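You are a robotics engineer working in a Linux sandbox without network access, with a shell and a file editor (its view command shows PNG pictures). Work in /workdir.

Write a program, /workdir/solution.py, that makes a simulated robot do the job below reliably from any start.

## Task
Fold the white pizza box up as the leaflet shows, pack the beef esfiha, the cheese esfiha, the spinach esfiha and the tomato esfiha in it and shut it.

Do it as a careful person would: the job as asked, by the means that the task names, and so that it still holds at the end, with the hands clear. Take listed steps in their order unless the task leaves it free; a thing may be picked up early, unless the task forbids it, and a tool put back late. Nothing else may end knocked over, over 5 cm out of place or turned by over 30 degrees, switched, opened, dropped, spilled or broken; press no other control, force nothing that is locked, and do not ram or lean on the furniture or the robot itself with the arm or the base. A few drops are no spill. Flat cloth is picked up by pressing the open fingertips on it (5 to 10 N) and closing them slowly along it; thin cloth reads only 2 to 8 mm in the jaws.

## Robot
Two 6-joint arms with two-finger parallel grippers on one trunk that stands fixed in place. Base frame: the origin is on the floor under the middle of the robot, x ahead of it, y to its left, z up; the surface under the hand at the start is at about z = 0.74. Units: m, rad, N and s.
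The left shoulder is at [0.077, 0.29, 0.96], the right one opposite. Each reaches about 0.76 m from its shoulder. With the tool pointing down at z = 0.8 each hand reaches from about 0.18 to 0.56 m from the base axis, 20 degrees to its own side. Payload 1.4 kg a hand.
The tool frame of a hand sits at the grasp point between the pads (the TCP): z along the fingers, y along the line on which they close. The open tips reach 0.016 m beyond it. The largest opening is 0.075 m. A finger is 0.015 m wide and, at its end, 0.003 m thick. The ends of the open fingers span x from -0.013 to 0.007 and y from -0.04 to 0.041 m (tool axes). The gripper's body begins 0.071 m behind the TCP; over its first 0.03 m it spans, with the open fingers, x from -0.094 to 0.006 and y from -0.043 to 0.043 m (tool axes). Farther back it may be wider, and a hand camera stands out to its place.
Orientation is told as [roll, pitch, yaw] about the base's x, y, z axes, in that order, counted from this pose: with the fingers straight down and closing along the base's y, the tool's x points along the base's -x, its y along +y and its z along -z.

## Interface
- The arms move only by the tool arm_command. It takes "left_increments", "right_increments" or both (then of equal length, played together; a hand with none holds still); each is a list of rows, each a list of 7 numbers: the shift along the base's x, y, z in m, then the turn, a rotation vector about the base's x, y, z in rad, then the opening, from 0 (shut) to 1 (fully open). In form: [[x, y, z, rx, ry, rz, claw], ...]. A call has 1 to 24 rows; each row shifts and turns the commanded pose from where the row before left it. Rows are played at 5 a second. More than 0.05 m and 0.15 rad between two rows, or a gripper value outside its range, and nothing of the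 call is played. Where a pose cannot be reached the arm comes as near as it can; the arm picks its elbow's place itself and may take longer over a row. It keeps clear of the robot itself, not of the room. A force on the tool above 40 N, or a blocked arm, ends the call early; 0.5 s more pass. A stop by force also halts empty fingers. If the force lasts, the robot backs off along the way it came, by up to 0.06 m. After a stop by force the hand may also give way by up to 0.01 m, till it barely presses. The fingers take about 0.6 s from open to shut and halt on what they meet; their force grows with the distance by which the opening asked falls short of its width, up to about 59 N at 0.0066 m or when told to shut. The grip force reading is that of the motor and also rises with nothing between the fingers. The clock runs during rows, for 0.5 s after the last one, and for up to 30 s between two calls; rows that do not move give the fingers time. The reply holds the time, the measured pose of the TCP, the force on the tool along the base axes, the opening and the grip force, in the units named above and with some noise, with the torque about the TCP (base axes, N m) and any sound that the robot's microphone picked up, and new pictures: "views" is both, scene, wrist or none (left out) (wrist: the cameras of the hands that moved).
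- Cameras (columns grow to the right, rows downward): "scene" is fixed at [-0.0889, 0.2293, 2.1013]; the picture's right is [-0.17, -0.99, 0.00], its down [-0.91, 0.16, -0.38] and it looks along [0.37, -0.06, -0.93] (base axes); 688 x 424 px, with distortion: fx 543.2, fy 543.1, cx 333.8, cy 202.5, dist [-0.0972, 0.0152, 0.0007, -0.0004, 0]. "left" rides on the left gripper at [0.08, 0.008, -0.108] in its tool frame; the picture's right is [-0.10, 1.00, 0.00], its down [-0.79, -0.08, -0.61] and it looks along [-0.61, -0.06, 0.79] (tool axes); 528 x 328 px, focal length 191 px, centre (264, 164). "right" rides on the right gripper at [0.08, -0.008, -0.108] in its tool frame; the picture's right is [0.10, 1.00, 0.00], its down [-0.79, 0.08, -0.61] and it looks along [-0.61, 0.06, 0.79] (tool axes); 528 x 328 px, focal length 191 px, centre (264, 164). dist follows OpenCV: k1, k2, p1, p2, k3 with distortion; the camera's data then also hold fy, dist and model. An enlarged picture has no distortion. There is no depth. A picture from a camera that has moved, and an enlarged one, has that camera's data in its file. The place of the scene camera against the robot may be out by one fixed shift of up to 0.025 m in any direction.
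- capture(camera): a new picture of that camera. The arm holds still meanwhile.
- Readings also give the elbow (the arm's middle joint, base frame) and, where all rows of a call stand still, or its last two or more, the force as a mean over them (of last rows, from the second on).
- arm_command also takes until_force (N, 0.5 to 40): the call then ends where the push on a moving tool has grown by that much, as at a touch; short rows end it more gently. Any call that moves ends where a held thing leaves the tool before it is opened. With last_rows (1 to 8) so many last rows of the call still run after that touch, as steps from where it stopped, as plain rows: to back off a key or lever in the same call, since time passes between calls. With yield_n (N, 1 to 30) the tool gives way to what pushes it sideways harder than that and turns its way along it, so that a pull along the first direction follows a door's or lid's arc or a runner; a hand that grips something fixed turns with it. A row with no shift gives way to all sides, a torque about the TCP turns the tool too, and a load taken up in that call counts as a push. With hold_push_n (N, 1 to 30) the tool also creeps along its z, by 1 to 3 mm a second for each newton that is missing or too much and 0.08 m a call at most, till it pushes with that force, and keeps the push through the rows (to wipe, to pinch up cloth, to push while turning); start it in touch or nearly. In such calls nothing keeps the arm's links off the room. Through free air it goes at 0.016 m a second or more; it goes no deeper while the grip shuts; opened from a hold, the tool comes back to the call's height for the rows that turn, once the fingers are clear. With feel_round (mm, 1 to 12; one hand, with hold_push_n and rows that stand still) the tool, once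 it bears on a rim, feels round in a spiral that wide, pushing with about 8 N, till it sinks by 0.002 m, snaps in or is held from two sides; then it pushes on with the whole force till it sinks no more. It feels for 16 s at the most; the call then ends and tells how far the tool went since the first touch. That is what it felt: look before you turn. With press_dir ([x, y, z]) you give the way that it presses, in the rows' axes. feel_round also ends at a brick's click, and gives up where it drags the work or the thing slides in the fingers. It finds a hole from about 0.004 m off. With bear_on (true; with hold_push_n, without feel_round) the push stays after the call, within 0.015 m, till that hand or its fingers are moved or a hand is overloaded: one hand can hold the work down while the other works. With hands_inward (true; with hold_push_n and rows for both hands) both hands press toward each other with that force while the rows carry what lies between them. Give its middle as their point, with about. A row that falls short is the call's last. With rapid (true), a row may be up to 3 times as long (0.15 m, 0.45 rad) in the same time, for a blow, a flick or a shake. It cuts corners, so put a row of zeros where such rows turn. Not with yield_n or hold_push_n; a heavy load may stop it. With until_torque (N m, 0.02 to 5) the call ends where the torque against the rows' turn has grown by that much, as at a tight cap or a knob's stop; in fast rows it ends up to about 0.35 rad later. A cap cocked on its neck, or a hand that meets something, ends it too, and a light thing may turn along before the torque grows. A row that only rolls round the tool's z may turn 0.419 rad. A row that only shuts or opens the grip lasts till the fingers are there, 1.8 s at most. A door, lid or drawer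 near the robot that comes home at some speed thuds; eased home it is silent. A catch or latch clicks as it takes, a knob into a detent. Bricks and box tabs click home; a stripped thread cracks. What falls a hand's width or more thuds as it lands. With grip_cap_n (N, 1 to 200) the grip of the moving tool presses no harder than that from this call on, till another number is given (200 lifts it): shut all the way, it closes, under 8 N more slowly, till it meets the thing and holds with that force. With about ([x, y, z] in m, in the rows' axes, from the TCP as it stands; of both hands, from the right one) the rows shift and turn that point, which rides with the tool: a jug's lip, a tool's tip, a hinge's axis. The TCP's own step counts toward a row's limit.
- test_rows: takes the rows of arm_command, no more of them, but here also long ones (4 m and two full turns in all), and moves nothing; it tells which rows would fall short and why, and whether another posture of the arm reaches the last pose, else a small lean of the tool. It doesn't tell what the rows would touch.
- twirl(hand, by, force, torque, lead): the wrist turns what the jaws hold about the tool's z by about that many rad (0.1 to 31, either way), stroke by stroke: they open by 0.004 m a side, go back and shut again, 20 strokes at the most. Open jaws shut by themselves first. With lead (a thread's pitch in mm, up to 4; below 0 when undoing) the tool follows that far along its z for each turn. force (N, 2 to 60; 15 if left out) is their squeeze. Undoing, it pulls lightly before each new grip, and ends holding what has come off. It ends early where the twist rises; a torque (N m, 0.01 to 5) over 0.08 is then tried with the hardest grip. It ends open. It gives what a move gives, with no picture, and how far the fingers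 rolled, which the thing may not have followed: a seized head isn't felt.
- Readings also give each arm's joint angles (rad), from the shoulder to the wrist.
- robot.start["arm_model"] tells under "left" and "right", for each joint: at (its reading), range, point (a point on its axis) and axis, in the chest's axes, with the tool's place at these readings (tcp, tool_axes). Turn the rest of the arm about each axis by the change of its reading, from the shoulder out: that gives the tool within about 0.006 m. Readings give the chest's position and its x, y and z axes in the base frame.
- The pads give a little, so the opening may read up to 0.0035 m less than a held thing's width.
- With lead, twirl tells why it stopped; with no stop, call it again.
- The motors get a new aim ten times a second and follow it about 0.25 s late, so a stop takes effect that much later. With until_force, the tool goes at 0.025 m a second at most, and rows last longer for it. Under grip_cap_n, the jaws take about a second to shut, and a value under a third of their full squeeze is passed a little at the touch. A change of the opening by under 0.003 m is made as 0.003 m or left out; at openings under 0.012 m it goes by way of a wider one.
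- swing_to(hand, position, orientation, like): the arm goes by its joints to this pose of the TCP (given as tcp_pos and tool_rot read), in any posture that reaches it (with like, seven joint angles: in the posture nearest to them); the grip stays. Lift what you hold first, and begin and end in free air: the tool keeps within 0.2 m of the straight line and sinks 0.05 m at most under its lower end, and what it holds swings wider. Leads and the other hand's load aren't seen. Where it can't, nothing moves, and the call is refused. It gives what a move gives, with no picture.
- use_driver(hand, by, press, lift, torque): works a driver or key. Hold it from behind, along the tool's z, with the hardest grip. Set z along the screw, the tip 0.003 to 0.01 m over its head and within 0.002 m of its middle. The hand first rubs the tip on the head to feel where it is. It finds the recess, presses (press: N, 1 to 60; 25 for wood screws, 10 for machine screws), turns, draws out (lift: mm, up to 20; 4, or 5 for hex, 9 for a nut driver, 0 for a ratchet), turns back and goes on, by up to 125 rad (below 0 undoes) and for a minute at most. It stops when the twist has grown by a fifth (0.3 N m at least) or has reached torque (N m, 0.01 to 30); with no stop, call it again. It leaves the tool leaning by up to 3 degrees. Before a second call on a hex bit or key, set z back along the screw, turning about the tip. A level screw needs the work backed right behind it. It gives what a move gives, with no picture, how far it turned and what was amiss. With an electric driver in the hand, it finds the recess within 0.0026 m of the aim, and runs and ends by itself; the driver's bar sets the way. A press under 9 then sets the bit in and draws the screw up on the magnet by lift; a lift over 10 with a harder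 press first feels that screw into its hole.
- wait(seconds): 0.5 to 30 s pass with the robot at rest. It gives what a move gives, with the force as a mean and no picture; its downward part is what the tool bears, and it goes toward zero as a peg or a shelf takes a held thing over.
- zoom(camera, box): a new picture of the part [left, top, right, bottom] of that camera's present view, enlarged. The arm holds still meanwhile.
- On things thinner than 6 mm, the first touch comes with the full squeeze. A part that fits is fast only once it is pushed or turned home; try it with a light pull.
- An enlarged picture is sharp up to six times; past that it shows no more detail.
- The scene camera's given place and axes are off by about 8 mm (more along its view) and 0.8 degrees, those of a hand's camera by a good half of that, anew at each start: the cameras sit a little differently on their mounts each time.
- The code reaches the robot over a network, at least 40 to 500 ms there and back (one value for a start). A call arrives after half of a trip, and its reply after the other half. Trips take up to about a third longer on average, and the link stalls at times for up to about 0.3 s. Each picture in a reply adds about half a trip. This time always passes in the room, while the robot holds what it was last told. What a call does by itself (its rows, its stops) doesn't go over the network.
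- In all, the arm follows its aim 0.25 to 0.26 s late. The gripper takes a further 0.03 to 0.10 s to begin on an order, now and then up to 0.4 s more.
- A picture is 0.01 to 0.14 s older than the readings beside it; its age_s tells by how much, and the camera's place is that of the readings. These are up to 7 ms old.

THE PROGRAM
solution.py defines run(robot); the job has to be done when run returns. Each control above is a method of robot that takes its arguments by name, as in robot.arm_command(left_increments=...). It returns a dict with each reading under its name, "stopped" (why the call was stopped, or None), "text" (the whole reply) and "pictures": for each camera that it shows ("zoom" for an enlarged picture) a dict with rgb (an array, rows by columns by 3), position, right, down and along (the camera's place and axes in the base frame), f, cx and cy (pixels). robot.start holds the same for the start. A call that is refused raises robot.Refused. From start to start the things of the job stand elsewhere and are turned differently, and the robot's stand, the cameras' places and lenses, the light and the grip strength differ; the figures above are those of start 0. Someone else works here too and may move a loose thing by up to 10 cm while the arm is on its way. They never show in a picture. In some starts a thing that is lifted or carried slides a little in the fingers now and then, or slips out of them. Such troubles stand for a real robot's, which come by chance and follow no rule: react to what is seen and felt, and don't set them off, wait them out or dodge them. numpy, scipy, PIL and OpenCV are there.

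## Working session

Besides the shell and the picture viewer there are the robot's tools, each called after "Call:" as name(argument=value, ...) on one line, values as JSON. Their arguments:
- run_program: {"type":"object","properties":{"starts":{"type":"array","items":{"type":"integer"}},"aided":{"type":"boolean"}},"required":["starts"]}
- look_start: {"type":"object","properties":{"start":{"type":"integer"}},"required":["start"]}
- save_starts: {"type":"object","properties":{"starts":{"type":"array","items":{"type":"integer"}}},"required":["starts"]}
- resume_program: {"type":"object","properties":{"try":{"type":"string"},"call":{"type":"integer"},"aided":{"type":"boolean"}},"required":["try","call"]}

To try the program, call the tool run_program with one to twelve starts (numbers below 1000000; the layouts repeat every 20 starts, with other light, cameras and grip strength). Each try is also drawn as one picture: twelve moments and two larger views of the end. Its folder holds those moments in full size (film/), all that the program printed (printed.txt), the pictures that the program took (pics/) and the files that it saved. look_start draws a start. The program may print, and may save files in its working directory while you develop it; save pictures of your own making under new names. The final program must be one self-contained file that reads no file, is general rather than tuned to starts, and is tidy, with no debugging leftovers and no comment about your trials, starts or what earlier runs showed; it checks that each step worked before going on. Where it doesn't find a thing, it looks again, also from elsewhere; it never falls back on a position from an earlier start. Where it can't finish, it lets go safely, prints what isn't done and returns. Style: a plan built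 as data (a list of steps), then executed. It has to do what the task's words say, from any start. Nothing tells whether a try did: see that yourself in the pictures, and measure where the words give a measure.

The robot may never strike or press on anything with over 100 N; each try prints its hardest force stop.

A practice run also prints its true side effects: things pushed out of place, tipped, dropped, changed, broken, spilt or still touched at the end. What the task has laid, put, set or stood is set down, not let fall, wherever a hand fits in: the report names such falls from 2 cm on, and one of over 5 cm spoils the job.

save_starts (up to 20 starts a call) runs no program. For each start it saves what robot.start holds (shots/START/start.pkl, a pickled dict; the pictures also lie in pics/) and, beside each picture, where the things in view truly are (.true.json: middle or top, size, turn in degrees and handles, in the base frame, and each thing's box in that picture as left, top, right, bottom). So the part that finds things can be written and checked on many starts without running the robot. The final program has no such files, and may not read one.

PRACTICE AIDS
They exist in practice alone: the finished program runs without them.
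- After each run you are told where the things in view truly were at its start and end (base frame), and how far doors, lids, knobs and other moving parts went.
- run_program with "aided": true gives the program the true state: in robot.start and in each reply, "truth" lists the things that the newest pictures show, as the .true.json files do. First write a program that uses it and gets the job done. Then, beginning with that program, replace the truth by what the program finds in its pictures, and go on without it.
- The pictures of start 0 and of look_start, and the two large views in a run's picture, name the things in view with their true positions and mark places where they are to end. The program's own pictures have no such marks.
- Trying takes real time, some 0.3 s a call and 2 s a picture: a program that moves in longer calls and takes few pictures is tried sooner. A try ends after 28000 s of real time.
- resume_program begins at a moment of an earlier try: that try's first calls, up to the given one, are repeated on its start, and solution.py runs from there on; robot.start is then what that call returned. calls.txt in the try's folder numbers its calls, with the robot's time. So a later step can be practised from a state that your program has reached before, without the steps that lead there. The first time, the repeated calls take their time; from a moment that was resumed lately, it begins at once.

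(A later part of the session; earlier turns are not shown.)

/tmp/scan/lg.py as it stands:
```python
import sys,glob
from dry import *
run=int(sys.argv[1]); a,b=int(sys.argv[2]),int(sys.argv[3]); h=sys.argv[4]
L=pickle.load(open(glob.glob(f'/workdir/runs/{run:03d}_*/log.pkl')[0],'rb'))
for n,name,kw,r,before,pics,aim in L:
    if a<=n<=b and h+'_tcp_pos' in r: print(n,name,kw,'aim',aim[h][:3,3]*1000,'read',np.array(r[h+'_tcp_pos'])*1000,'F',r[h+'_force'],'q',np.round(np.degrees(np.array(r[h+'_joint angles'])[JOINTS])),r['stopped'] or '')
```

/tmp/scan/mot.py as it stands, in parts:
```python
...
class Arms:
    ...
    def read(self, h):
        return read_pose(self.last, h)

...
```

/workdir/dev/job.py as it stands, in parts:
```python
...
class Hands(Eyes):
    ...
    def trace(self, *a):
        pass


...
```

```bash
cd /workdir/dev; cat world.py rig.py space.py
```

```text
from vis import *

HANDS = ('left', 'right')
ARM = {'left': 0, 'right': 30}
SCENE, BOX, FOLD, STATES = 60, 66, 72, 72 + len(FOLDS)
PLAY = vec(.25, .12, .15, .3, .35, .3) * DEG
APEX = vec(.005, .001, .0155)
PLATFORM = vec(-.3, -.424, .798), vec(.139, .424, .85), .024


class World:
    """A Kalman filter over the arms' errors, the cameras' mounts, the box's pose and its folds."""

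    def __init__(self, start):
        self.chain = {h: Chain(start, h) for h in HANDS}
        self.mount = {h: inv(read_pose(start, h)) @ View(start['pictures'][h]).given for h in HANDS}
        self.q = {h: self.chain[h].at.copy() for h in HANDS}
        self.seen_at = dict(self.q)
        self.opening = {h: .075 for h in HANDS}
        self.read = {h: read_pose(start, h) for h in HANDS}
        self.x = np.zeros(STATES)
        arm = np.r_[vec(1.3, 1.5, 1.5, 3, 1.5, 3) * DEG, vec(1, 1, 1, 1, 1, .7) * DEG, vec(0, .08, .15, 1, 2, 0) * DEG, PLAY, [.003] * 3, [.4 * DEG] * 3]
        self.P = np.diag(np.r_[arm, arm, [.015] * 3, [.8 * DEG] * 3, np.zeros(STATES - BOX)] ** 2)
        for h in HANDS:
            self.x[ARM[h] + 12:ARM[h] + 18] = vec(0, .1, .1, .4, -.5, 0) * DEG
            s, along = slice(ARM[h] + 24, ARM[h] + 27), self.mount[h][:3, 2]
            self.P[s, s] += np.outer(along, along) * .006 ** 2
        along = start['pictures']['scene']['along']
        self.P[SCENE:SCENE + 3, SCENE:SCENE + 3] += np.outer(along, along) * .015 ** 2
        self.base = box_pose(.4, .15, 0)
        self.angles = dict.fromkeys(FOLDS, 0.)
        self.caution = 0

    def note(self, reply):
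        for h in HANDS:
            self.q[h] = np.array(reply[h + '_joint angles'])[JOINTS]
            self.opening[h], self.read[h] = reply[h + '_opening'], read_pose(reply, h)

    def _terms(self, h, q):
        """How the joints' true angles depend on the state: offset, slope, sag under gravity, play."""
        ch = self.chain[h]
        F = ch.frames(q)
        P = [apply(f, p) for f, p in zip(F, ch.points)]
        masses = [(1.3, (P[1] + P[2]) / 2), (.9, (P[2] + P[3]) / 2), (.45, (P[3] + P[4]) / 2), (.4, P[5]), (.7, apply(F[5] @ ch.tool, [-.04, 0, -.1]))]
        load = [np.cross(sum(9.81 * m * (c - P[j]) for m, c in masses[max(j - 1, 0):]), F[j][..., :3, :3] @ ch.axes[j])[..., 2] for j in range(6)]
        return np.stack([np.ones_like(q), q - vec(.5, .7, 1.3, .9, 1.57, 0), np.stack(load, -1), np.ones_like(q)], -2)

    def joint_error(self, h, q):
        return (self._terms(h, q) * self.x[ARM[h]:ARM[h] + 24].reshape(4, 6)).sum(-2)

    def true_of(self, h, T, q):
        """Where the tool truly is when it reads T at the joint angles q."""
        ch = self.chain[h]
        return ch.forward(q + self.joint_error(h, q)) @ inv(ch.forward(q)) @ T

    def tool(self, h):
        return self.true_of(h, self.read[h], self.q[h])

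    def command_for(self, h, true):
        """The joint readings at which the joints truly stand at these angles."""
        return true - self.joint_error(h, true - self.joint_error(h, true))

    def camera_mount(self, h):
        return nudged(self.mount[h], self.x[ARM[h] + 24:ARM[h] + 30])

    def view(self, camera, pic):
        """A view, placed as well as is known, and the Jacobian of its pose."""
        v, A = View(pic), np.zeros((6, STATES))
        if camera == 'scene':
            v.T = nudged(v.given, self.x[SCENE:BOX])
            A[:, SCENE:BOX] = np.eye(6)
        else:
            q, i = self.q[camera], ARM[camera]
            keep = np.exp(-np.abs(q - self.seen_at[camera]) / .6 - .05)
            self.seen_at[camera] = q
            s = slice(i + 18, i + 24)
            self.x[s] *= keep
            self.P[s] *= keep[:, None]
            self.P[:, s] *= keep
            self.P[s, s] += np.diag(PLAY ** 2 * (1 - keep ** 2))
            tool = self.true_of(camera, v.given @ inv(self.mount[camera]), q)
            v.T = tool @ self.camera_mount(camera)
            J = self.chain[camera].jacobian(q + self.joint_error(camera, q), v.T[:3, 3])
            A[:, i:i + 24] = np.tile(J, 4) * self._terms(camera, q).ravel()
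            A[:, i + 24:i + 30] = np.kron(np.eye(2), tool[:3, :3])
        v.A, v.camera, v.prior = A, camera, v.T
        self._hide_arms(v)
        return v

    def _hide_arms(self, v):
        mask = np.zeros(v.hidden.shape, 'u1')
        for h in HANDS:
            tool, ch = self.tool(h), self.chain[h]
            parts = [apply(tool, s) for s in hand_shapes(self.opening[h])]
            if h == v.camera:
                parts = parts[:-2]
            else:
                P = [apply(f, p) for f, p in zip(ch.frames(self.q[h] + self.joint_error(h, self.q[h])), ch.points)]
                ball = grid(*[(-.036, .036)] * 3)
                parts += [np.r_[a + ball, b + ball] for a, b in zip(P, P[1:] + [apply(tool, [-.045, 0, -.15])])]
            for part in parts + [grid((.1, .165), (y, y + .09), (.775, .875)) for y in np.arange(-.45, .44, .09) if h == v.camera]:
                px, depth = v.project(part)
                if (depth > .02).sum() > 2:
                    hull = cv2.convexHull(np.int32(np.clip(px[depth > .02], -5000, 5000)))
                    cv2.fillConvexPoly(mask, hull, 1)
                    cv2.polylines(mask, [hull], True, 1, int(np.clip(.007 * v.f / depth.max(), 3, 40)))
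        v.hidden = mask > 0

    def doubt(self, shift=0., turn=0., **folds):
        """Allows for the box having moved (m, degrees); folds: name=(angle, spread), in degrees."""
        self.P[[BOX, BOX + 1, BOX + 5], [BOX, BOX + 1, BOX + 5]] += vec(shift, shift, turn * DEG) ** 2
        for name, (angle, spread) in folds.items():
            i = FOLD + FOLDS.index(name)
            self.angles[name], self.P[i], self.P[:, i] = self.angles[name] if angle is None else angle, 0, 0
            self.P[i, i] = (spread * DEG) ** 2

    def fit(self, views, tries=0, base=None, angles=None):
        w, U = np.linalg.eigh(self.P)
        L = U * np.sqrt(np.maximum(w, 0))
        A = np.vstack([v.A for v in views] + [np.eye(STATES)[BOX:]])
        noise = np.eye(len(A), 6 * len(views)) * np.tile([.0003] * 3 + [.08 * DEG] * 3, len(views))
        fit = Fit(views, self.base if base is None else base, angles or self.angles, np.hstack([A @ L, noise]))
        fit.gain = L @ fit.basis[:, :STATES].T
        return fit.search(tries) if tries else fit.refine()

    def accept(self, fit):
        fit.set(fit.z)
        self.x[:BOX] += (fit.gain @ fit.z)[:BOX]
        self.P = self.P - fit.gain @ (np.eye(len(fit.z)) - fit.cov) @ fit.gain.T
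        self.base, self.angles = fit.base, fit.angles

    def correct(self, d, H, K):
        self.x[:BOX] += d[:BOX]
        self.base, self.P = nudged(self.base, d[BOX:]), self.P - K @ H @ self.P

    def touched(self, h, point, too_high, spread):
        """Learns from a point of a hand, in the base frame, that was believed higher than it is."""
        q, H = self.q[h], np.zeros((1, STATES))
        H[0, ARM[h]:ARM[h] + 24] = np.tile(self.chain[h].jacobian(q + self.joint_error(h, q), point)[2], 4) * self._terms(h, q).ravel()
        K = self.P @ H.T / (H @ self.P @ H.T + spread ** 2)
        self.correct(-K[:, 0] * too_high, H, K)

    def see_tips(self, h, pic):
        """Places the hand's camera against the open fingertips, seen before a bright ground."""
        v = View(pic, self.camera_mount(h))
        tips = (APEX + [0, self.opening[h] / 2, 0]) * vec((1, -1, 1), (1, 1, 1))
        seen = []
        for px in v.project(tips)[0]:
            x0, y0 = np.maximum(np.int32(px - 50), 0)
            patch = v.gray[y0:y0 + 100, x0:x0 + 100]
            dark, light = np.percentile(patch, [2, 70])
            _, label = cv2.connectedComponents(np.uint8(patch < dark + .3 * (light - dark)))
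            finger = label == label[-1, patch[-1].argmin()]
            top = np.flatnonzero(finger.any(1))[0]
            if top < 2 or light < 1.4 * dark:
                return
            seen += [x0 + np.nonzero(finger[top:top + 4])[1].mean(), y0 + top - .8]

        def shown(d):
            v.T = nudged(self.camera_mount(h), d)
            return v.project(tips)[0].ravel()
        s, d, H = slice(ARM[h] + 24, ARM[h] + 30), np.zeros(STATES), np.zeros((4, STATES))
        for _ in range(3):
            H[:, s] = np.array([(shown(d[s] + e) - shown(d[s])) / 1e-4 for e in np.eye(6) * 1e-4]).T
            K = self.P @ H.T @ np.linalg.inv(H @ self.P @ H.T + np.eye(4) * .7 ** 2)
            d = K @ (seen - shown(d[s]) + H @ d)
        if np.abs(seen - shown(d[s])).max() < 3:
            self.correct(d, H, K)
from find import *

FLEX = vec(.06, .06, .06, .5, .5, .5) * DEG
PARK = {'left': pose(down(20), [.27, .45, .98]), 'right': pose(down(-20), [.27, -.42, .96])}


class Trouble(Exception):
    pass


class OutOfReach(Trouble):
    pass


class Rig:
    """Moves the hands to true poses and keeps the world model up to date."""

    def __init__(self, robot):
        self.robot, self.last = robot, robot.start
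        self.world = World(robot.start)
        self.aim = {h: read_pose(robot.start, h) for h in HANDS}
        self.goal = {h: self.aim[h].copy() for h in HANDS}
        self.grip = dict.fromkeys(HANDS, WIDE)
        self.push = dict.fromkeys(HANDS, vec(0, 0, 0))
        self.near, self.far, self.tray, self.food = 0, 1, None, {}
        self.holding, self.carrying, self.clicks = {}, (), 0

    def call(self, name, **kw):
        try:
            reply = getattr(self.robot, name)(**kw)
        except self.robot.Refused as refusal:
            raise Trouble(str(refusal)) from refusal
        if 'left_tcp_pos' in reply:
            self.last = reply
            self.world.note(reply)
        self.clicks += str(reply.get('heard')).count('click')
        return reply

    def command(self, h, T, force):
        ch = self.world.chain[h]
        return ch.forward(np.clip(pressing(self.world, h, ch.solve(T)[0], force), *(ch.range + (.015, -.015)).T))

    def play(self, paths, step=.03, turn=.12, carrying=False, **kw):
        """paths: hand -> list of (true pose, opening or None, force), played together."""
        rows, leg_of, start = {h: [] for h in paths}, [], dict(self.aim)
        for k, points in enumerate(zip(*paths.values())):
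            legs = {}
            for h, (T, grip, force) in zip(paths, points):
                aim, grip = self.command(h, T, vec(*force)), self.grip[h] if grip is None else grip
                legs[h] = aim[:3, 3] - self.aim[h][:3, 3], rotvec(aim[:3, :3] @ self.aim[h][:3, :3].T), self.grip[h], grip
                self.aim[h], self.goal[h], self.grip[h], self.push[h] = aim, T, grip, vec(*force)
            n = int(max(max(np.linalg.norm(s) / step, np.linalg.norm(r) / turn) for s, r, _, _ in legs.values())) + 1
            leg_of += [k] * n
            for h, (s, r, g0, g1) in legs.items():
                rows[h] += [[*(s / n).tolist(), *(r / n).tolist(), float(np.clip((g0 + (g1 - g0) * (i + 1) / n) / WIDE, 0, 1))] for i in range(n)]
        for i in range(0, len(leg_of), 24):
            reply = self.call('arm_command', **{h + '_increments': r[i:i + 24] for h, r in rows.items()}, **kw)
            short = {h: (i + int(k), float(m)) for h, k, m in re.findall(r'(left|right) hand out of reach.*?row (\d+).*?short by ([\d.]+) m', reply['text'])}
            if why := reply['stopped']:
                at = re.search(r'row (\d+)', why)
                at = min(i + (int(at[1]) - 1 if at else 23), len(leg_of) - 1)
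                for h in rows:
                    self.aim[h], self.goal[h], self.push[h], self.grip[h] = self.world.read[h], self.world.tool(h), NONE, rows[h][at][6] * WIDE
                if carrying or 'left the tool' not in why:
                    raise Trouble(why)
                return self.play({h: path[leg_of[at]:] for h, path in paths.items()}, step, turn, **kw)
            if any(m + np.linalg.norm(np.sum(rows[h][k:i + 24] + [[0] * 7], 0)[:3]) > .009 for h, (k, m) in short.items()):
                for h in rows:
                    played = np.array(rows[h][:min(short.values())[0]])
                    played[-1, :6] *= max(1 - short.get(h, (0, 0))[1] / (np.linalg.norm(played[-1, :3]) + 1e-6), 0)
                    self.aim[h], self.goal[h], self.grip[h] = reduce(nudged, played, start[h]), self.world.tool(h), played[-1, 6] * WIDE
                raise OutOfReach('a pose is out of reach')

    def go(self, h, T, grip=None, force=NONE, **kw):
        self.play({h: [(T, grip, force)]}, **kw)

    def tool(self, h):
        """The true pose of a tool, with the bending of the links under its load."""
        ch, T = self.world.chain[h], self.world.tool(h)
        J = ch.jacobian(ch.solve(T)[0], apply(T, TIP))
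        bend = -J @ (FLEX * (self.push[h] @ J[:3]))
        return placed(rot(bend[3:]) @ T[:3, :3], TIP, apply(T, TIP) + bend[:3])

    def heading(self, h, at):
        to = at - self.world.chain[h].points[0]
        return np.degrees(np.arctan2(to[1], to[0]))

    def stance(self, h, T=None, grip=None, force=NONE):
        return Stance(self.world, h, self.goal[h] if T is None else T, self.grip[h] if grip is None else grip, force=force)

    def others(self, leave=()):
        """Points on the leaflets' stands, the tray's rim and the esfihas."""
        pts = [grid([self.far + .02], np.arange(-.3, .7, .012), np.arange(TABLE + .008, 1.02, .012))]
        pts += [apply(self.tray, TRAY_RIM)] if self.tray is not None else []
        return np.vstack(pts + [at + FOOD_POINTS for name, at in self.food.items() if name not in leave])

    def cloud(self, *states, leave=()):
        """What stands up from the table: the card as it is and in these other states, and the other things."""
        W = self.world
        pts = np.vstack([card_cloud(W.base, {**W.angles, **state}, leave) for state in ({},) + states] + [self.others(leave)])
        return cKDTree(pts[pts[:, 2] > TABLE + 2 * CARD])

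    def route(self, h, start, T, grip, arm):
        """Poses that lead from start to T (up, over by the joints, down) past the other arm, or None."""
        ch, cloud = self.world.chain[h], self.cloud()
        ends = []
        for end in (start, T):
            home = unit((ch.points[0] - end[:3, 3]) * (1, 1, 0))
            steps = [(0, 0)] + [(up, back) for up in (.03, .065, .11, .17, .25) for back in (0, .3, .7)]
            shifts = np.array([up * (UP + back * home) for up, back in steps])
            S = Stance(self.world, h, moved(end, np.linspace(0, shifts, 9)), grip)
            room, things = np.minimum(S.own, S.gap_to_arm(arm)), S.gap_to_things(cloud, tips=-1)
            if end is T and room[0, 0] < -.006:
                return None
            free = room.min(0) > min(room[0, 0], .003) - .003
            free[0] = things[0, 0] > .02
            cost = np.linalg.norm(shifts, axis=1) + vec(*steps)[:, 1] * .1 + np.clip(min(things[0, 0], .01) - things.min(0), 0, 1) * 30
            ends.append([(S.q[-1, i], cost[i], room[-1, i]) for i in np.flatnonzero(free)])
        park = ch.solve(PARK[h])[0]
        ways = [(ca + cb + .3 * len(via), [qa] + via + [qb], min(ra, rb)) for qa, ca, ra in ends[0] for qb, cb, rb in ends[1] for via in ([], [park])]
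        best = np.inf, None
        for cost, stops, room in sorted(ways, key=lambda way: way[0])[:120]:
            if cost > best[0]:
                break
            q = np.vstack([np.linspace(p, r, int((np.abs(r - p) / (.07, .07, .1, .13, .13, .14)).max()) + 2)[1:] for p, r in zip(stops, stops[1:])])
            S = Stance(self.world, h, None, grip, np.r_[stops[:1], q])
            gap = min(S.body.min(), S.gap_to_arm(arm).min())
            if gap > min(room, .005) - .003:
                things = S.gap_to_things(cloud, tips=-1).min()
                cost += squeeze(max(gap, 0), .035) * .4 + squeeze(things, .02)
                if things > .003 and cost < best[0]:
                    best = cost, list(S.T) + [T]
        return best[1]

    def travel(self, **targets):
        """Takes hands to (pose, opening), one after the other, parking one or both in between where they would meet."""
        parks = [[]] + [[(h, (PARK[h], None)) for h in hands] for hands in (HANDS[:1], HANDS[1:], HANDS, HANDS[::-1])]
        for moves in [park + list(targets.items())[::order] for park in parks for order in (1, -1)[:len(targets)]]:
            at, grips, paths = dict(self.goal), dict(self.grip), []
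            for h, (T, grip) in moves:
                grip = grips[h] if grip is None else grip
                path = self.route(h, at[h], T, max(grips[h], grip), self.stance(other(h), at[other(h)], grips[other(h)]))
                if path is None or self.push[h].any():
                    break
                paths.append({h: [(p, grip if i else None, NONE) for i, p in enumerate(path)]})
                at[h], grips[h] = T, grip
            else:
                for path in paths:
                    self.play(path, step=.049, turn=.149)
                return
        raise Trouble('no clear way for the hands')

    def back_off(self):
        """Sets down what is carried, lets go, and draws the hands back."""
        for h in sorted(HANDS, key=lambda h: h in self.holding):
            self.holding.pop(h, None)
            if self.carrying and .04 < self.last[h + '_opening'] < .062:
                place = min(self.carrying, key=lambda T: np.linalg.norm((T - self.goal[h])[:2, 3]))
                with suppress(Trouble):
                    self.play({h: [(moved(place, UP * z), None, NONE) for z in (max((self.goal[h] - place)[2, 3], 0), .004, 0)]})
            T, grip = self.tool(h), min(max(self.grip[h], self.last[h + '_opening'] + .012, .025), WIDE)
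            ways = moved(T, vec(UP * .015 - T[:3, 2] * .035, UP * .04, (.02, 0, .035)))
            with suppress(Trouble):
                self.play({h: [(T, None, NONE)] * 2 + [(T, grip, NONE)] * 4})
            with suppress(Trouble):
                self.go(h, ways[np.minimum(self.stance(h, ways).own, .01).argmax()], grip_cap_n=200)
        self.carrying = ()

    def picture(self, h):
        """A view from a hand at rest. An idle hand's aim is drawn toward its reading, so that the two don't drift apart."""
        self.call('wait', seconds=.5)
        for hand in HANDS:
            read, aim = self.world.read[hand], self.aim[hand]
            off = np.r_[(read - aim)[:3, 3], rotvec(read[:3, :3] @ aim[:3, :3].T)]
            if not self.push[hand].any():
                self.aim[hand] = nudged(aim, off * np.clip(np.linalg.norm(off * (1, 1, 1, .2, .2, .2)) / .008, .2, 1))
        return self.world.view(h, self.call('capture', camera=h)['pictures'][h])

    def in_world(self, T):
        """Poses given in the box's axes (z from the table) as poses in the base frame."""
        return moved(self.world.base, -UP * CARD / 2) @ T
from world import *

TIP = vec(0, 0, .016)
WIDE = .075
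NONE = vec(0, 0, 0)
STIFFNESS = vec(165, 305, 280, 15.5, 14, 10)
# Balls (link, x, y, z, radius in mm) that stand for an upright arm and its hand; those off the middle plane come in pairs.
BALLS = [(1, 0, 0, 0, 56), (1, 0, 0, 90, 42), (1, 0, 0, 180, 42), (2, -1, 0, 270, 71), (2, -51, 0, 351, 42), (2, -55, 0, 448, 35),
         (2, -59, 0, 509, 50), (3, -122, 0, 558, 34), (3, -125, 0, 592, 33), (3, -139, 15, 579, 19), (4, -64, 0, 573, 32), (4, -63, 0, 595, 33),
         (5, -42, 0, -95, 26), (5, -45, 32, -70, 20), (5, -90, 57, -59, 6), (5, 0, 57, -61, 8), (5, -95, 12, -82, 6), (5, 86, 0, -120, 24),
         (5, 41, 0, -114, 12), (6, -53, 23, -51, 7), (6, -20, 6, -30, 12), (6, -1, 3, 0, 10)]
BALLS = np.array([(j, x, s * y, z, r) for j, x, y, z, r in BALLS for s in ((1, -1) if y else (1,))]) / (1, 1000, 1000, 1000, 1000)
LINK, RADIUS = BALLS[:, 0].astype(int), BALLS[:, 4]


def other(h):
    return HANDS[h == 'left']


def hand_points(opening, step=.011):
    """Points on the skin of a hand, in tool coordinates."""
    pts = []
    for part in hand_shapes(opening):
        for a, b, c in part[ConvexHull(part).simplices]:
            n = int(max(np.linalg.norm(e) for e in (a - b, b - c, c - a)) / step) + 1
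            pts += [a + (b - a) * i / n + (c - a) * j / n for i in range(n + 1) for j in range(n + 1 - i)]
    pts = np.array(pts)
    return pts[np.unique(np.round(pts / step), axis=0, return_index=True)[1]]


def _card_points(step=.005):
    pts = {}
    for name, (_, _, _, outline) in PANELS.items():
        lo, hi = outline.min(0) + 1e-4, outline.max(0) - 1e-4
        flat = grid(*[np.linspace(a, b, int((b - a) / step) + 2) for a, b in zip(lo, hi)], [0])
        pts[name] = flat[inside(outline, flat)]
    return pts


CARD_POINTS = _card_points()


def card_cloud(base, angles, leave=()):
    poses = panel_poses(base, angles)
    return np.vstack([apply(poses[k], pts) for k, pts in CARD_POINTS.items() if k not in leave])


def pressing(world, h, q, force):
    """The joint angles to ask for so that the soft arm truly stands at q and there presses with its fingertips."""
    ch, told = world.chain[h], world.command_for(h, q)
    if force.any():
        told += (ch.jacobian(q, apply(ch.forward(q), TIP))[..., :3, :] * force[..., None]).sum(-2) / STIFFNESS
    return told


class Stance:
    """An arm at some true tool poses (or true joint angles): how much room it has there, in m."""

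    def __init__(self, world, h, T=None, opening=0., q=None, force=NONE):
        ch = world.chain[h]
        q, spare = ch.solve(T) if q is None else (q, np.inf)
        told = pressing(world, h, q, force)
        self.q, self.T, self.opening, self.caution = q, ch.forward(q), opening, world.caution
        limits = .1 * np.minimum(told - ch.range[:, 0], ch.range[:, 1] - told).min(-1)
        self.reach = np.minimum(np.minimum(spare, ch.solve(ch.forward(told))[1]), limits) - world.caution
        F = ch.frames(np.stack([q, told]))
        links = [f @ inv(upright) @ pose(p=ch.stack[1]) for f, upright in zip(F, ch.upright[:5])] + [F[5] @ ch.tool] * 2
        balls = BALLS[:, 1:4] + np.outer((LINK == 6) * np.sign(BALLS[:, 2]), (0, opening / 2, 0))
        self.balls = np.concatenate([apply(link, balls[LINK == j]) for j, link in enumerate(links)], -2)
        wrist, r = self.balls[..., LINK > 2, :], RADIUS[LINK > 2]
        platform = np.linalg.norm(wrist - np.clip(wrist, *PLATFORM[:2]), axis=-1) - PLATFORM[2]
        shoulder = np.linalg.norm(wrist[..., None, :] - self.balls[..., None, :2, :], axis=-1) - RADIUS[:2]
        pedestal = np.linalg.norm(wrist - np.clip(wrist, ch.points[0] * (1, 1, 0) + UP * .87, ch.points[0] * (1, 1, 0) + UP), axis=-1) - .048
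        self.body = (np.minimum(np.minimum(platform, pedestal), shoulder.min(-1)) - r).min((0, -1)) - .005 - world.caution
        self.own = np.minimum(self.reach, self.body)

    def part(self, which):
        some = copy(self)
        some.T, some.balls = self.T[which], self.balls[:, which]
        return some

    def gap_to_arm(self, arm):
        """The least gap to the other arm, over all of that arm's poses."""
        gaps = []
        for mine, theirs in zip(self.balls, arm.balls):
            b = theirs.reshape(-1, 3)
            d = np.sqrt(np.maximum(dot(mine, mine)[..., None] + dot(b, b) - 2 * mine @ b.T, 0))
            gaps.append(((d - np.resize(RADIUS, len(b))).min(-1) - RADIUS).min(-1))
        return np.minimum(*gaps) - .005 - self.caution

    def gap_to_things(self, cloud, tips=.025, most=.03):
        """The least gap to a cloud of points and, but for the fingertips, to the table."""
        skin = hand_skin(round(self.opening, 3))
        pts = apply(self.T, skin)
        gap = (pts[..., skin[:, 2] < TIP[2] - tips, 2] - TABLE - CARD).min(-1, initial=most)
        arm, r = self.balls[0][..., (LINK > 1) & (LINK < 5), :], RADIUS[(LINK > 1) & (LINK < 5)]
        gap = np.minimum(gap, (arm[..., 2] - r - TABLE).min(-1))
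        if cloud.n:
            gap = np.minimum(gap, cloud.query(pts, distance_upper_bound=most)[0].min(-1) - .003)
            gap = np.minimum(gap, (cloud.query(arm, distance_upper_bound=.1)[0] - r).min(-1))
        return np.minimum(gap, most)


hand_skin = lru_cache(None)(hand_points)


def squeeze(gap, wanted):
    """A cost that rises as a gap falls under what is wanted, steeply once it is gone."""
    return np.maximum(1 - gap / wanted, 0) ** 2 + np.maximum(-gap, 0) * 1000
```

```bash
cd /workdir/runs/079_start50; grep -n "== step" brief.txt | head -30; awk '/== step @289/,/== step @416/' trace.txt | cut -c1-210 | head -120
```

```text
(no output)
```

```bash
cd /workdir/dev; cat devrig.py devlib.py | cut -c1-220; cat t74.py lg.py | cut -c1-200
```

```text
from devlib import *
from steps import *
import pickle, os, time
np.set_printoptions(linewidth=200, suppress=True, precision=1, legacy='1.25')
class DevRig(Worker):
    mute=('prise','felt','in','rise','roll','down','carry','tuck','home','twisted','over','see','locate','tips','place')
    cheat=loud=False
    def __init__(self, robot, resume=None):
        self.log=[]; self.spent={}; self.n=0; self.known={}; self.out=open('trace.txt','w'); self.brief=open('brief.txt','w')
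        if resume:
            d=pickle.load(open(resume,'rb'))
            class Fake: start=d['start']
            Job.__init__(self,Fake); self.robot=robot; self.start=d['start']
            for k,v in d['world'].items(): setattr(self.world,k,v)
            for k,v in d['rig'].items():
                if k not in('mute','things','carrying','loud'): setattr(self,k,v)
            if 'left_tcp_pos' in robot.start: self.last=robot.start; self.world.note(robot.start)
        else:
            Job.__init__(self,robot); self.start=robot.start
        self.reply=robot.start; self.t0=time.time()
    def p(self,*a,quiet=False):
        print(*a,file=self.out,flush=True)
        if not quiet: print(*a,file=self.brief,flush=True)
        if str(a[0]).startswith(('GAVE','TIME')) or self.loud and not quiet: print(*a)
    def mark(self,name):
        w={k:v for k,v in vars(self.world).items() if k not in('chain',)}
        r={k:v for k,v in vars(self).items() if k not in('brief','spent','robot','world','log','start','out','reply','last','t0')}
        pickle.dump(dict(start=self.start,world=w,rig=r),open(f'state_{self.n}.pkl','wb')); self.p(f'== {name} @{self.n} {time.time()-self.t0:.0f}s')
    def call(self,name,**kw):
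        W=self.world
        before=dict(x=W.x.copy(),P=W.P.astype('f4'),base=W.base.copy(),angles=dict(W.angles),seen_at=dict(W.seen_at)) if name in('capture','zoom') else None
        t=time.time(); r=Job.call(self,name,**kw); self.n+=1; self.spent[name]=self.spent.get(name,0)+time.time()-t
        self.log.append((self.n,name,{k:v for k,v in kw.items() if 'incr' not in k},{k:v for k,v in r.items() if k!='pictures'},before,r.get('pictures'),{h:a.copy() for h,a in self.aim.items()}))
        self.reply=r
        if r.get('stopped'): self.p('STOP',self.n,r['stopped'][:90])
        for line in r['text'].split('\n'):
            if any(w in line.lower() for w in('sound','click','thud','heard','out of reach')): self.p('HEARD',self.n,line.replace('hand out of reach, approached as far as the arm can','')[:100],quiet='reach' in line)
        for k,x in things(r).items():
            if 'esfiha' in k or k=='white pizza box':
                c=vec(*x['centre']); d=c-self.known.get(k,c); self.known[k]=c
                if np.linalg.norm(d)>.012: self.p('MOVED',self.n,k[:11],np.round(d*1000),quiet=bool(self.carrying))
        return r
    def tip(self,h,point=TIP):
        return apply(inv(self.world.base)@self.tool(h),point)*1000+[0,0,1.5]
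    def angs(self):
        old=getattr(self,'_angs',{}); new=true_angles(self.reply); ch={k:a for k,a in new.items() if abs(a-old.get(k,0))>1}
        self._angs={**old,**ch}; return ' '.join('%s=%d'%(k,round(a)) for k,a in ch.items())
    def off(self):
        B=true_box(self.reply); W=self.world
        return '' if B is None else np.r_[(W.base-B)[:2,3]*1000,np.degrees(rotvec(W.base[:3,:3]@B[:3,:3].T)[2])]
    def trace(self,tag,h,point,extra):
        q=tag in self.mute
        if tag=='food': extra=' '.join('%s%s'%(k[0],np.round((p-self.known.get(k+' esfiha',p))[:2]*1000)) for k,p in self.food.items())
        if tag=='table': extra='%.3f %.3f'%extra
        if h is None: self.p(self.n,tag,extra,self.off() if tag in('see','locate') else '',quiet=q); return
        self.p(self.n,tag,h[0],self.tip(h,point),'F',np.round(self.world.base[:3,:3].T@self.last[h+'_force']),extra,self.angs(),self.off(),quiet=q)
    def survey(self,*a):
        r=Worker.survey(self,*a); W=self.world
        old=getattr(self,'_told',{}); T=true_angles(self.reply) or W.angles
        self.p(self.n,'box',np.round(np.r_[W.base[:2,3]*1000,np.degrees(rotvec(W.base[:3,:3])[2])]),self.off(),' '.join('%s=%d(%+d)'%(k,round(a),round(W.angles[k]-a)) for k,a in T.items() if abs(a-old.get(k,0))>2 or abs(
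        if self.cheat: sync(self)
        return r
    def attempt(self,step,cost):
        self.mark(f'{step.words} {cost:.1f}'); Worker.attempt(self,step,cost)
    def go_on(self,first=None,last=99):
        try:
            if first is None: self.prepare()
            for stage in PLAN[first or 0:last]: self.take(stage)
            self.mark('end')
        except Trouble as e: self.p('GAVE UP',e)
        finally: self.save()
    def back_off(self):
        import sys; self.p(self.n,'BACK OFF',str(sys.exc_info()[1])[:80]); Worker.back_off(self)
    def save(self):
        self.p('TIME %.0f cpu %.0f sim %.0f'%(time.time()-self.t0,time.process_time(),self.last['time_s']),{k:round(v) for k,v in self.spent.items()})
        pickle.dump(self.log,open('log.pkl','wb'))
def sync(A):
    B=true_box(A.reply)
    if B is not None: A.world.base=B
    A.world.angles.update(true_angles(A.reply))
def resumed(robot,run,n=None):
    import glob
    files=glob.glob(f'/workdir/runs/{run:03d}_*/state_{n if n else "*"}.pkl'); q=np.r_[robot.start['left_joint angles'],robot.start['right_joint angles']]
    def far(f):
        w=pickle.load(open(f,'rb'))['world']['q']; return np.abs(np.r_[w['left'],w['right']]-q[JOINTS+[7+j for j in JOINTS]]).max()
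    f=min(files,key=far); A=DevRig(robot,resume=f); A.p('from',f,round(far(f),3)); A.angs(); return A
from world import *
TN={'left side':'sideN','right side':'sideF','left front ear':'fearN','right front ear':'fearF','left back ear':'bearN','right back ear':'bearF','front wall':'front','wall top':'top','inner wall':'inner','back wall':'bac
def things(r):
    t=r.get('truth') or []
    return {x['name']:x for x in (t['things'] if isinstance(t,dict) else t)}
def true_angles(r):
    return {TN.get(k[16:],k[16:]):x['now'] for k,x in things(r).items() if 'now' in x}
def true_box(r):
    T=things(r)
    if 'white pizza box' not in T: return None
    b=T['white pizza box']; src=[[0,0]]; dst=[b['centre'][:2]]
    for k,p in (('left side',(-.0915,0)),('right side',(.0915,0)),('front wall',(0,-.0966)),('back wall',(0,.0966))):
        if 'white pizza box '+k in T: src.append(p); dst.append(T['white pizza box '+k]['pivot'][:2])
    src=np.array(src,float); dst=np.array(dst); yaw=np.radians(b['yaw'])
    if len(src)>2:
        a=src-src.mean(0); c=dst-dst.mean(0)
        yaw=np.arctan2((a[:,0]*c[:,1]-a[:,1]*c[:,0]).sum(),(a*c).sum())
    t=dst.mean(0)-rot([0,0,yaw])[:2,:2]@src.mean(0)
    return box_pose(t[0],t[1],yaw)
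def draw(fit_or_view, base=None, angles=None, found=None):
    v=fit_or_view; im=v.rgb.copy()
    im[v.hidden]=im[v.hidden]//2+np.uint8([0,0,60])
    rim=rim_in_view(v,base,angles)
    if len(rim['px']):
        off,clear=edge_offsets(v,rim,2)
        for p,o,c in zip(rim['px'],off,clear):
            cv2.circle(im,tuple(np.int32(np.round(p))),1,(0,220,0) if c>.3 and abs(o)<1.2 else (255,0,0),-1)
    return im
def sheet(ims,cols,path='/tmp/a.png',w=None):
    h,w0=ims[0].shape[:2]; w=w or w0; h=h*w//w0
    ims=[cv2.resize(i,(w,h),interpolation=cv2.INTER_AREA) for i in ims]
    while len(ims)%cols: ims.append(0*ims[0])
    cv2.imwrite(path,np.vstack([np.hstack(ims[i:i+cols]) for i in range(0,len(ims),cols)])[...,::-1])
import sys
from devrig import *
d,a,b,h=sys.argv[1],int(sys.argv[2]),int(sys.argv[3]),sys.argv[4]; names=sys.argv[5:]
B=None
for n,name,kw,r,before,pics,aim in pickle.load(open(f'/workdir/runs/{d}/log.pkl','rb')):
    B=true_box(r) if true_box(r) is not None else B
    if a<=n<=b and 'left_tcp_pos' in r:
        T=true_angles(r)
        print(n,name[:4],np.round(apply(inv(B)@read_pose(r,h),TIP)*1000),'open',round(r[h+'_opening']*1000),'F',np.round(r[h+'_force']),{k:round(T[k]) for k in names if k in T},(r['stopped'] or '')[:2
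import sys
from devrig import *
d,a,b=sys.argv[1],int(sys.argv[2]),int(sys.argv[3])
for n,name,kw,r,before,pics,aim in pickle.load(open(f'/workdir/runs/{d}/log.pkl','rb')):
    if a<=n<=b and 'left_tcp_pos' in r:
        B=true_box(r); T=true_angles(r)
        print(n,name[:4],*[f"{h[0]} {np.round(vec(*r[h+'_tcp_pos'])*1000)} aim{np.round((aim[h][:3,3]-r[h+'_tcp_pos'])*1000)} F{np.round(r[h+'_force'])}" for h in (sys.argv[4:] or HANDS)],{k:round(T[k
```

```bash
cd /workdir/runs/079_start50; ls | head; grep -n "==" brief.txt | head -30; awk '/== roll.*@289/,/== roll.*@416/' trace.txt | cut -c1-190 | head -130
```

```text
brief.txt
calls.txt
film
film.png
log.pkl
pics
printed.txt
solution.py
state_1061.pkl
state_111.pkl
3:== raise the near side wall 1.9 @74 113s
6:== raise the far side wall 30.0 @111 190s
13:== fold in the far back ear 0.0 @158 293s
17:== fold in the near front ear 0.5 @181 355s
21:== fold in the near back ear 0.0 @204 411s
25:== fold in the far front ear 18.3 @228 462s
35:== fold in the far front ear 0.4 @266 550s
39:== roll the front wall over the ears 1.3 @289 596s
45:== roll the front wall over the ears 1.4 @326 648s
49:== roll the front wall over the ears 1.6 @416 762s
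54:== roll the front wall over the ears 6.7 @471 825s
62:== fold in the far wing 2.9 @550 931s
69:== fold in the near wing 5.1 @600 1002s
78:== fold in the near wing 1.3 @647 1070s
81:== raise the back wall and the lid 30.0 @688 1126s
88:== fold in the flap 0.4 @739 1199s
92:== pack the beef esfiha 0.5 @762 1238s
104:== pack the cheese esfiha 0.3 @819 1296s
110:== pack the spinach esfiha 0.2 @846 1327s
116:== pack the tomato esfiha 0.4 @873 1362s
129:== pack the tomato esfiha 0.4 @936 1420s
142:== pack the tomato esfiha 0.4 @999 1476s
155:== pack the tomato esfiha 2.4 @1061 1532s
171:== pack the tomato esfiha 0.4 @1136 1609s
184:== pack the tomato esfiha 0.4 @1198 1663s
== roll the front wall over the ears 1.3 @289 596s
289 plan (1.3188755306912106, array([20.,  0.,  5., 15., 20.]), array([-19.8,  40.5])) 
294 see (0.83, 37) [15.9 -6.6 -1.1]
298 felt l [-24.9  42.3   4. ] F [-2. -1.  8.] [12.   7.5  0. ] fearF=90 [15.8 -6.9 -0.9]
301 see (0.84, 38) [15.8 -6.9 -0.9]
306 felt r [ -24.6 -212.7    2.1] F [-0. -2. 10.] [12.   8.9  1.6]  [16.  -6.7 -0.9]
307 in r [ -25.5 -203.1   -0.3] F [  0. -12.  -0.]   [16.1 -6.4 -0.8]
308 prise r [ -25.8 -203.4    1.9] F [  0. -10.  -2.] [-5.8 -6.4 -1.1] front=1 [16.1 -6.4 -0.8]
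309 prise r [ -25.9 -203.3    3.6] F [ 1. -8. -2.] [-5.9 -6.3 -0.9]  [16.1 -6.4 -0.8]
310 prise r [ -25.7 -203.4    5.3] F [ -0. -10.  -2.] [-5.7 -6.4  0.3] front=2 [16.1 -6.4 -0.8]
311 prise r [ -25.7 -204.9    6.6] F [ -2. -17.   2.] [-5.7 -7.9  1.6] top=1 [16.1 -6.4 -0.8]
312 rise r [ -28.2 -172.2   13.7] F [-6. -6. 10.] [-10.  -7.] top=0 front=0 [16.1 -6.4 -0.8]
STOP 313 stopped in row 3 (right hand): the force on the tool passed its limit at 44 N (the reading
313 BACK OFF stopped in row 3 (right hand): the force on the tool passed its limit at 44 N (t
322 locate (0.86, 155) [16.3 -8.2 -1.1]
322 box [461. 209. -14.] [16.4 -6.5 -1.2] 
326 locate (0.81, 87) [16.4 -6.5 -1.2]
326 box [458. 207. -14.] [13.5 -8.8 -1.3] 
== roll the front wall over the ears 1.4 @326 648s
326 plan (1.5738488399619164, array([20.,  0.,  5., 15., 20.]), array([-19.8,  40.5])) 
331 see (0.85, 37) [13.5 -8.8 -1.3]
335 felt l [-25.9  40.6   3.4] F [-3. -1. 11.] [12.   8.7  0.2]  [14.7 -6.9 -1.1]
338 see (0.85, 38) [14.9 -6.9 -1.2]
343 felt r [ -21.7 -214.8    1.8] F [ 1.  4. 10.] [12.   8.9  1.4]  [15.3 -6.6 -1.2]
344 in r [ -22.8 -200.7   -0.5] F [ -1. -13.   0.]   [15.3 -6.4 -1.1]
345 prise r [ -22.5 -200.8    3.2] F [ 3. -4. -1.] [-2.5 -3.8  0.2] front=2 [15.3 -6.4 -1.1]
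346 prise r [ -22.7 -201.1    3.8] F [ 1. -9. -1.] [-2.7 -4.1 -0.7]  [15.3 -6.4 -1.1]
347 prise r [ -22.6 -200.9    4.9] F [  0. -11.  -2.] [-2.6 -3.9 -0.1]  [15.3 -6.4 -1.1]
348 prise r [ -21.7 -202.     7.8] F [  0. -14.   1.] [-1.7 -5.   2.8] inner=2 top=2 [15.3 -6.4 -1.1]
349 rise r [ -25.5 -169.2   14.6] F [-3. -3.  1.] [-7. -7.] inner=0 top=0 front=0 [15.3 -6.4 -1.1]
350 rise r [ -22.3 -175.    21.7] F [-6. -9.  7.] [ -9. -10.]  [14.1 -7.2 -1.6]
351 rise r [ -20.6 -171.4   21.3] F [ -5. -15.   3.] [-15. -14.]  [12.9 -8.2 -2.2]
352 rise r [ -20.  -169.9   27.8] F [ -2. -10.  -2.] [-19. -19.] top=1 front=2 [12.5 -8.2 -2.4]
353 rise r [ -19.  -166.1   42.1] F [ -2. -10.  -1.] [-23. -22.] inner=7 top=7 front=5 [12.5 -8.6 -2.5]
354 rise r [ -12.3 -119.8   90.4] F [-1. -3.  0.] [7. 8.] front=0 top=0 inner=0 [12.5 -8.6 -2.5]
355 rise r [ -14.8 -100.6  102.1] F [-0. -4. -0.] [ 9. 10.]  [12.5 -8.6 -2.5]
356 rise r [-14.9 -78.  104.1] F [-2. -5.  1.] [10.  7.]  [12.5 -8.6 -2.5]
357 rise r [-15.7 -44.3 102.2] F [-2. -7. -0.] [12.  4.]  [12.5 -8.6 -2.5]
360 roll r [   7.  -193.7   41.9] F [-1. -3.  2.] (array([2., 0.]), 0.0517, 0.1)  [12.5 -8.6 -2.5]
361 roll r [   6.  -149.    75.2] F [-1. -3. -0.] (array([8., 5.]), 0.0517, 0.1)  [12.5 -8.6 -2.5]
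362 roll r [   2.4 -104.2   82.6] F [-1. -5.  0.] (array([11.,  4.]), 0.0517, 0.1)  [12.5 -8.6 -2.5]
363 roll r [ -2.  -89.   77.4] F [-2. -6.  1.] (array([13.,  2.]), 0.0517, 0.0)  [12.5 -8.6 -2.5]
364 roll r [ -2.4 -87.4  64.9] F [-1. -2.  1.] (array([ 6., -3.]), 0.0548, 0.2)  [12.5 -8.6 -2.5]
365 roll r [ -2.3 -87.9  48.8] F [-1. -7.  1.] (array([-0., -8.]), 0.0548, 0.2)  [12.5 -8.6 -2.5]
366 roll r [ -1.6 -91.   34.3] F [2. 4. 0.] (array([ -6., -10.]), 0.0548, 0.0)  [12.5 -8.6 -2.5]
367 roll r [ -1.9 -98.5  22.9] F [-0. -3.  1.] (array([-13., -13.]), 0.0517, 0.1)  [12.5 -8.6 -2.5]
368 roll r [  -0.6 -100.5   19.2] F [-2. -6.  2.] (array([-18., -13.]), 0.0438, 0.1)  [12.5 -8.6 -2.5]
369 roll r [  1.8 -97.4  16.3] F [-0. -4.  2.] (array([-17.,  -8.]), 0.0356, 0.0)  [12.5 -8.6 -2.5]
370 roll r [  4.  -98.7  17.2] F [-1. -7.  9.] (array([-17.,   2.]), 0.0264, 0.1) sideN=87 [12.5 -8.6 -2.5]
371 roll r [  6.1 -96.   17.1] F [1. 1. 9.] (array([-9.,  6.]), 0.018, 0.1) sideN=89 [12.5 -8.6 -2.5]
372 roll r [  7.  -93.7  16.4] F [1. 2. 8.] (array([-0.,  7.]), 0.0099, 0.0)  [12.5 -8.6 -2.5]
373 down r [  7.7 -90.7  16.3] F [-1. -3.  6.] (0, 0.4, 56.7)  [12.5 -8.6 -2.5]
374 down r [  7.2 -88.8  16.6] F [ 3.  2. 17.] (32, 0.4, 56.8)  [12.5 -8.6 -2.5]
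375 down r [  6.7 -89.5  15.8] F [ 6.  1. 25.] (24, 0.4, 57.3) sideN=90 [12.5 -8.6 -2.5]
376 down r [  6.7 -89.6  15.7] F [ 6.  1. 26.] (17, 0.4, 57.1)  [12.5 -8.6 -2.5]
377 down r [  6.7 -89.6  15.5] F [ 7.  1. 26.] (13, 0.4, 56.8)  [12.5 -8.2 -2.4]
378 down r [  6.5 -89.5  15.5] F [ 5.  1. 26.] (10, 0.4, 57.5)  [12.5 -8.2 -2.4]
381 down r [  7.  -91.5  15.7] F [-1. -4.  6.] (8, 0.4, 55.4) sideN=87 [12.7 -8.2 -2.4]
382 down r [  6.6 -90.2  15.5] F [ 2. -4. 16.] (32, 0.4, 55.4) fearN=89 [12.7 -8.2 -2.4]
383 down r [  6.5 -90.9  15.1] F [ 6. -0. 26.] (24, 0.4, 55.8) sideN=89 [12.7 -8.2 -2.4]
384 down r [  6.5 -90.9  15. ] F [ 6.  1. 26.] (17, 0.4, 55.8)  [12.9 -8.2 -2.5]
385 down r [  6.4 -90.9  15. ] F [ 6. -0. 27.] (13, 0.4, 55.8)  [13.1 -8.2 -2.4]
386 down r [  6.3 -90.8  14.9] F [ 5.  0. 27.] (10, 0.4, 54.8)  [13.1 -8.2 -2.4]
389 down r [  7.2 -89.3  15.5] F [-1. -4.  6.] (14, 0.4, 54.5) fearN=91 sideN=86 [13.3 -8.2 -2.4]
390 down r [  6.9 -88.2  16.2] F [ 3. -1. 17.] (32, 0.4, 54.6)  [13.3 -8.2 -2.4]
391 down r [  6.5 -89.2  14.7] F [ 6. -0. 26.] (24, 0.4, 54.1) sideN=88 [13.3 -8.2 -2.4]
392 down r [  6.4 -89.2  14.7] F [ 7.  1. 26.] (17, 0.4, 55.0)  [13.3 -8.2 -2.4]
393 down r [  6.4 -89.3  14.7] F [ 6. -0. 27.] (13, 0.4, 55.2)  [13.3 -8.2 -2.4]
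394 down r [  6.3 -89.3  14.6] F [ 5.  0. 26.] (10, 0.4, 54.7)  [13.3 -8.2 -2.4]
397 down r [  6.7 -89.8  15.6] F [-1. -6.  6.] (14, 0.4, 55.5) sideN=87 [13.3 -8.2 -2.4]
398 down r [  6.9 -88.7  16.2] F [ 4.  2. 17.] (32, 0.4, 55.8)  [13.3 -8.2 -2.4]
399 down r [  5.9 -89.2  14.1] F [ 6.  1. 26.] (24, 0.4, 56.1) sideN=89 [13.3 -8.2 -2.4]
400 down r [  5.9 -89.2  14. ] F [ 6.  0. 27.] (17, 0.4, 55.3)  [13.3 -8.2 -2.4]
401 down r [  5.8 -89.2  14. ] F [ 7.  1. 27.] (13, 0.4, 56.1)  [13.5 -8.2 -2.4]
402 down r [  5.8 -89.2  14. ] F [ 6. -0. 27.] (10, 0.4, 55.9)  [13.5 -8.2 -2.4]
412 locate (0.88, 163) [13.5 -8.  -2.4]
412 box [463. 212. -13.] [16.4 -5.2 -1.3] 
416 locate (0.85, 81) [16.4 -5.2 -1.3]
416 box [464. 211. -14.] [17.9 -6.3 -2. ] 
== roll the front wall over the ears 1.6 @416 762s
```

```bash
cd /workdir/dev; cat > t76.py <<'E'
import sys,glob,re
for run in sys.argv[2:]:
  for d in sorted(glob.glob(f'/workdir/runs/{run}_*')):
    txt=open(d+'/trace.txt').read()
    for blk in txt.split('== ')[1:]:
        if not blk.startswith(sys.argv[1]): continue
        L=blk.split('\n'); pr=[l for l in L if ' prise ' in l]; ri=[l for l in L if ' rise ' in l]
        plan=[l for l in L if ' plan ' in l]
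        g=re.findall(r'array\(\[(.*?)\]\)',plan[-1])[0].replace(' ','').replace('.','') if plan else ''
        def miss(l): return re.sub(r'\s+',' ',re.findall(r'\[(.*?)\]',l)[2].strip()).replace('. ',' ').rstrip('.')
        key='front' if 'roll' in sys.argv[1] else 'back'
        fr=[re.findall(key+r'=(-?\d+)',l) for l in ri]; fr=[int(f[0]) for f in fr if f]
        print(d[-7:],g,'|',miss(pr[0]) if pr else '','|',miss(pr[-1]) if pr else '','||',' ; '.join(miss(l) for l in ri[:4]),'|| max',max(fr,default=None))
E
python3 t76.py roll 078 079 | cut -c1-170; python3 t76.py "raise the back" 079 | cut -c1-170
```

```text
start21 0,1,5,-15,0 | 0.4 -2.8 -0.2 | 0.5 -2.9 1.6 || -1 -5 ; -0 -4 ; -1 -2 ; -2 -2 || max 90
start28 0,1,5,15,0 | -0.7 -2.4 -0.5 | -0.8 -4.6 1.3 || -2 -3 ; 7 6 ; 1 -0 ; 3 1 || max 90
start31 0,1,5,-15,0 | -0.5 -2.4 0 | 0.5 -1.7 2.7 || -1 -4 ; -2 -6 ; -9 -10 ; -11 -9 || max 90
start39 0,1,5,15,0 | -0.5 -2 -1.5 | 1.1 -4.1 1.3 || -3 -5 ; 3 -3 ; 4 -2 ; 6 1 || max 90
start42 0,1,5,15,0 | -1.2 -0.8 0.6 | -1.6 -2.8 1.2 || -0 -3 ; 6 3 ; 4 2 ; 2 -1 || max 90
start44 0,1,5,15,10 | -1.5 -1.6 -1.8 | -2.9 -3.3 2 || -1 -3 ; 5 2 ; 3 1 ; 1 -1 || max 90
start45 0,1,5,15,20 | -1.6 -1.9 -0.7 | -3.1 -4.4 2.1 || -3 -3 ; 5 3 ; 1 1 ; 2 2 || max 90
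start47 20,1,5,15,20 | -0.4 -1.9 -1.9 | -0.1 -4 1.5 || -2 -4 ; 7 4 ; 2 2 ; 0 0 || max 91
start49 0,1,5,15,0 | -0.4 -2.3 -1.1 | 0.1 -5.1 2.8 || -4 -2 ; 3 2 ; 3 2 ; 2 3 || max 90
start50 20,0,5,15,20 | -5.8 -6.4 -1.1 | -5.7 -7.9 1.6 || -10 -7 || max 0
start50 20,0,5,15,20 | -2.5 -3.8 0.2 | -1.7 -5 2.8 || -7 -7 ; -9 -10 ; -15 -14 ; -19 -19 || max 5
start50 20,0,5,15,20 | -6.3 -6.7 -0.3 | -5.7 -7.7 1.2 || 23 14 ; 18 15 ; 16 16 ; 12 13 || max 0
start50 0,1,5,15,10 | -1.3 -1 -1.5 | -3.3 -3.8 1.2 || -2 -5 ; 5 2 ; 2 1 ; 2 0 || max 91
start52 0,1,5,-15,10 | -0.5 -2.6 -1.3 | -0.5 -2.4 1.6 || -1 -4 ; 0 -3 ; -1 -1 ; -2 -1 || max 90
start53 0,1,5,15,0 | -1.6 -1.4 -0.2 | -2.2 -3.6 -0.6 || -2 -3 ; 4 1 ; 1 -0 ; -0 -1 || max 90
start21 40,0,10,-15 | 1.9 0 -0.9 | 2.1 0.6 0.7 || -1 -1 ; -4 1 ; -2 0 ; -1 -0 || max 90
start28 -40,0,10,-15 | 2.2 0.5 -0.6 | 0.4 0.1 2 || -1 -0 ; -4 2 ; -2 0 ; 0 -0 || max 90
start31 -40,0,10,-15 | 3.4 0.6 -0.9 | 1.9 0.5 0.9 || -0 -1 ; -3 2 ; 1 -1 ; 1 -1 || max 90
start39 -40,0,10,-15 | 1 0.3 -1.2 | -1.2 -0.8 0.4 || -2 -1 ; -4 1 ; -1 -1 ; -1 -2 || max 90
start42 -40,0,10,-15 | 4 0.4 -0.2 | 3.2 0.2 0.1 || -0 0 ; -6 4 ; -5 2 ; -2 1 || max 90
start44 40,0,10,-15 | 1 0.6 -1.1 | 0.9 0.6 1.4 || -1 -1 ; -5 3 ; -2 1 ; 0 -1 || max 90
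start45 0,0,10,-15 | 2.3 -0.5 -1.3 | 1.5 -0.2 0.9 || -2 0 ; -5 2 ; -2 1 ; -1 -1 || max 90
start47 0,0,10,-15 | 1.2 1.8 -1.6 | 0.8 1.7 1.2 || -1 -1 ; -4 0 ; -1 -2 ; 1 -1 || max 90
start49 -40,0,10,-15 | 3.2 1.2 -1 | 2.1 1 0.3 || 0 -1 ; -3 2 ; -1 0 ; -0 1 || max 90
start50 -40,0,10,-15 | 3.6 0.2 -0.9 | 3.4 0.3 0.6 || -2 -1 ; -6 3 ; -3 1 ; -2 -1 || max None
start52 -40,0,10,-15 | 2.6 0.4 -0.9 | 1.8 0.6 0.6 || -1 -1 ; -4 1 ; -1 -1 ; 1 -1 || max 90
start53 -40,0,10,-15 | 2.8 0.6 -1 | 2.8 0.2 1 || -1 -1 ; -5 2 ; -3 1 ; 0 1 || max 90
```

```bash
cd /workdir/dev; ls ../runs | sed 's/_.*//' | uniq -c | tail -22 | tr '\n' ' '; python3 t76.py roll 06{0..9} 07{0..7} 2>&1 | cut -c1-150 | awk -F, '$2==0' | head -20; echo; python3 t76.py roll 06{0..9} 07{0..7} 2>&1 | cut -c1-150 | awk -F, '$2==1' | wc -l;  python3 t76.py roll 06{0..9} 07{0..7} 2>&1 | cut -c1-150 | awk -F, '$2==1' | grep -v "max 9[01]" | grep -v "max 8[89]" | head
```

```text
      1 059       1 060       1 061       1 062       1 063       1 064       1 065       1 066       1 067       1 068       4 069       1 071       1 072      12 073       1 074       1 075      12 076       1 077       1 078      12 079       1 080       1 081 
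0
```

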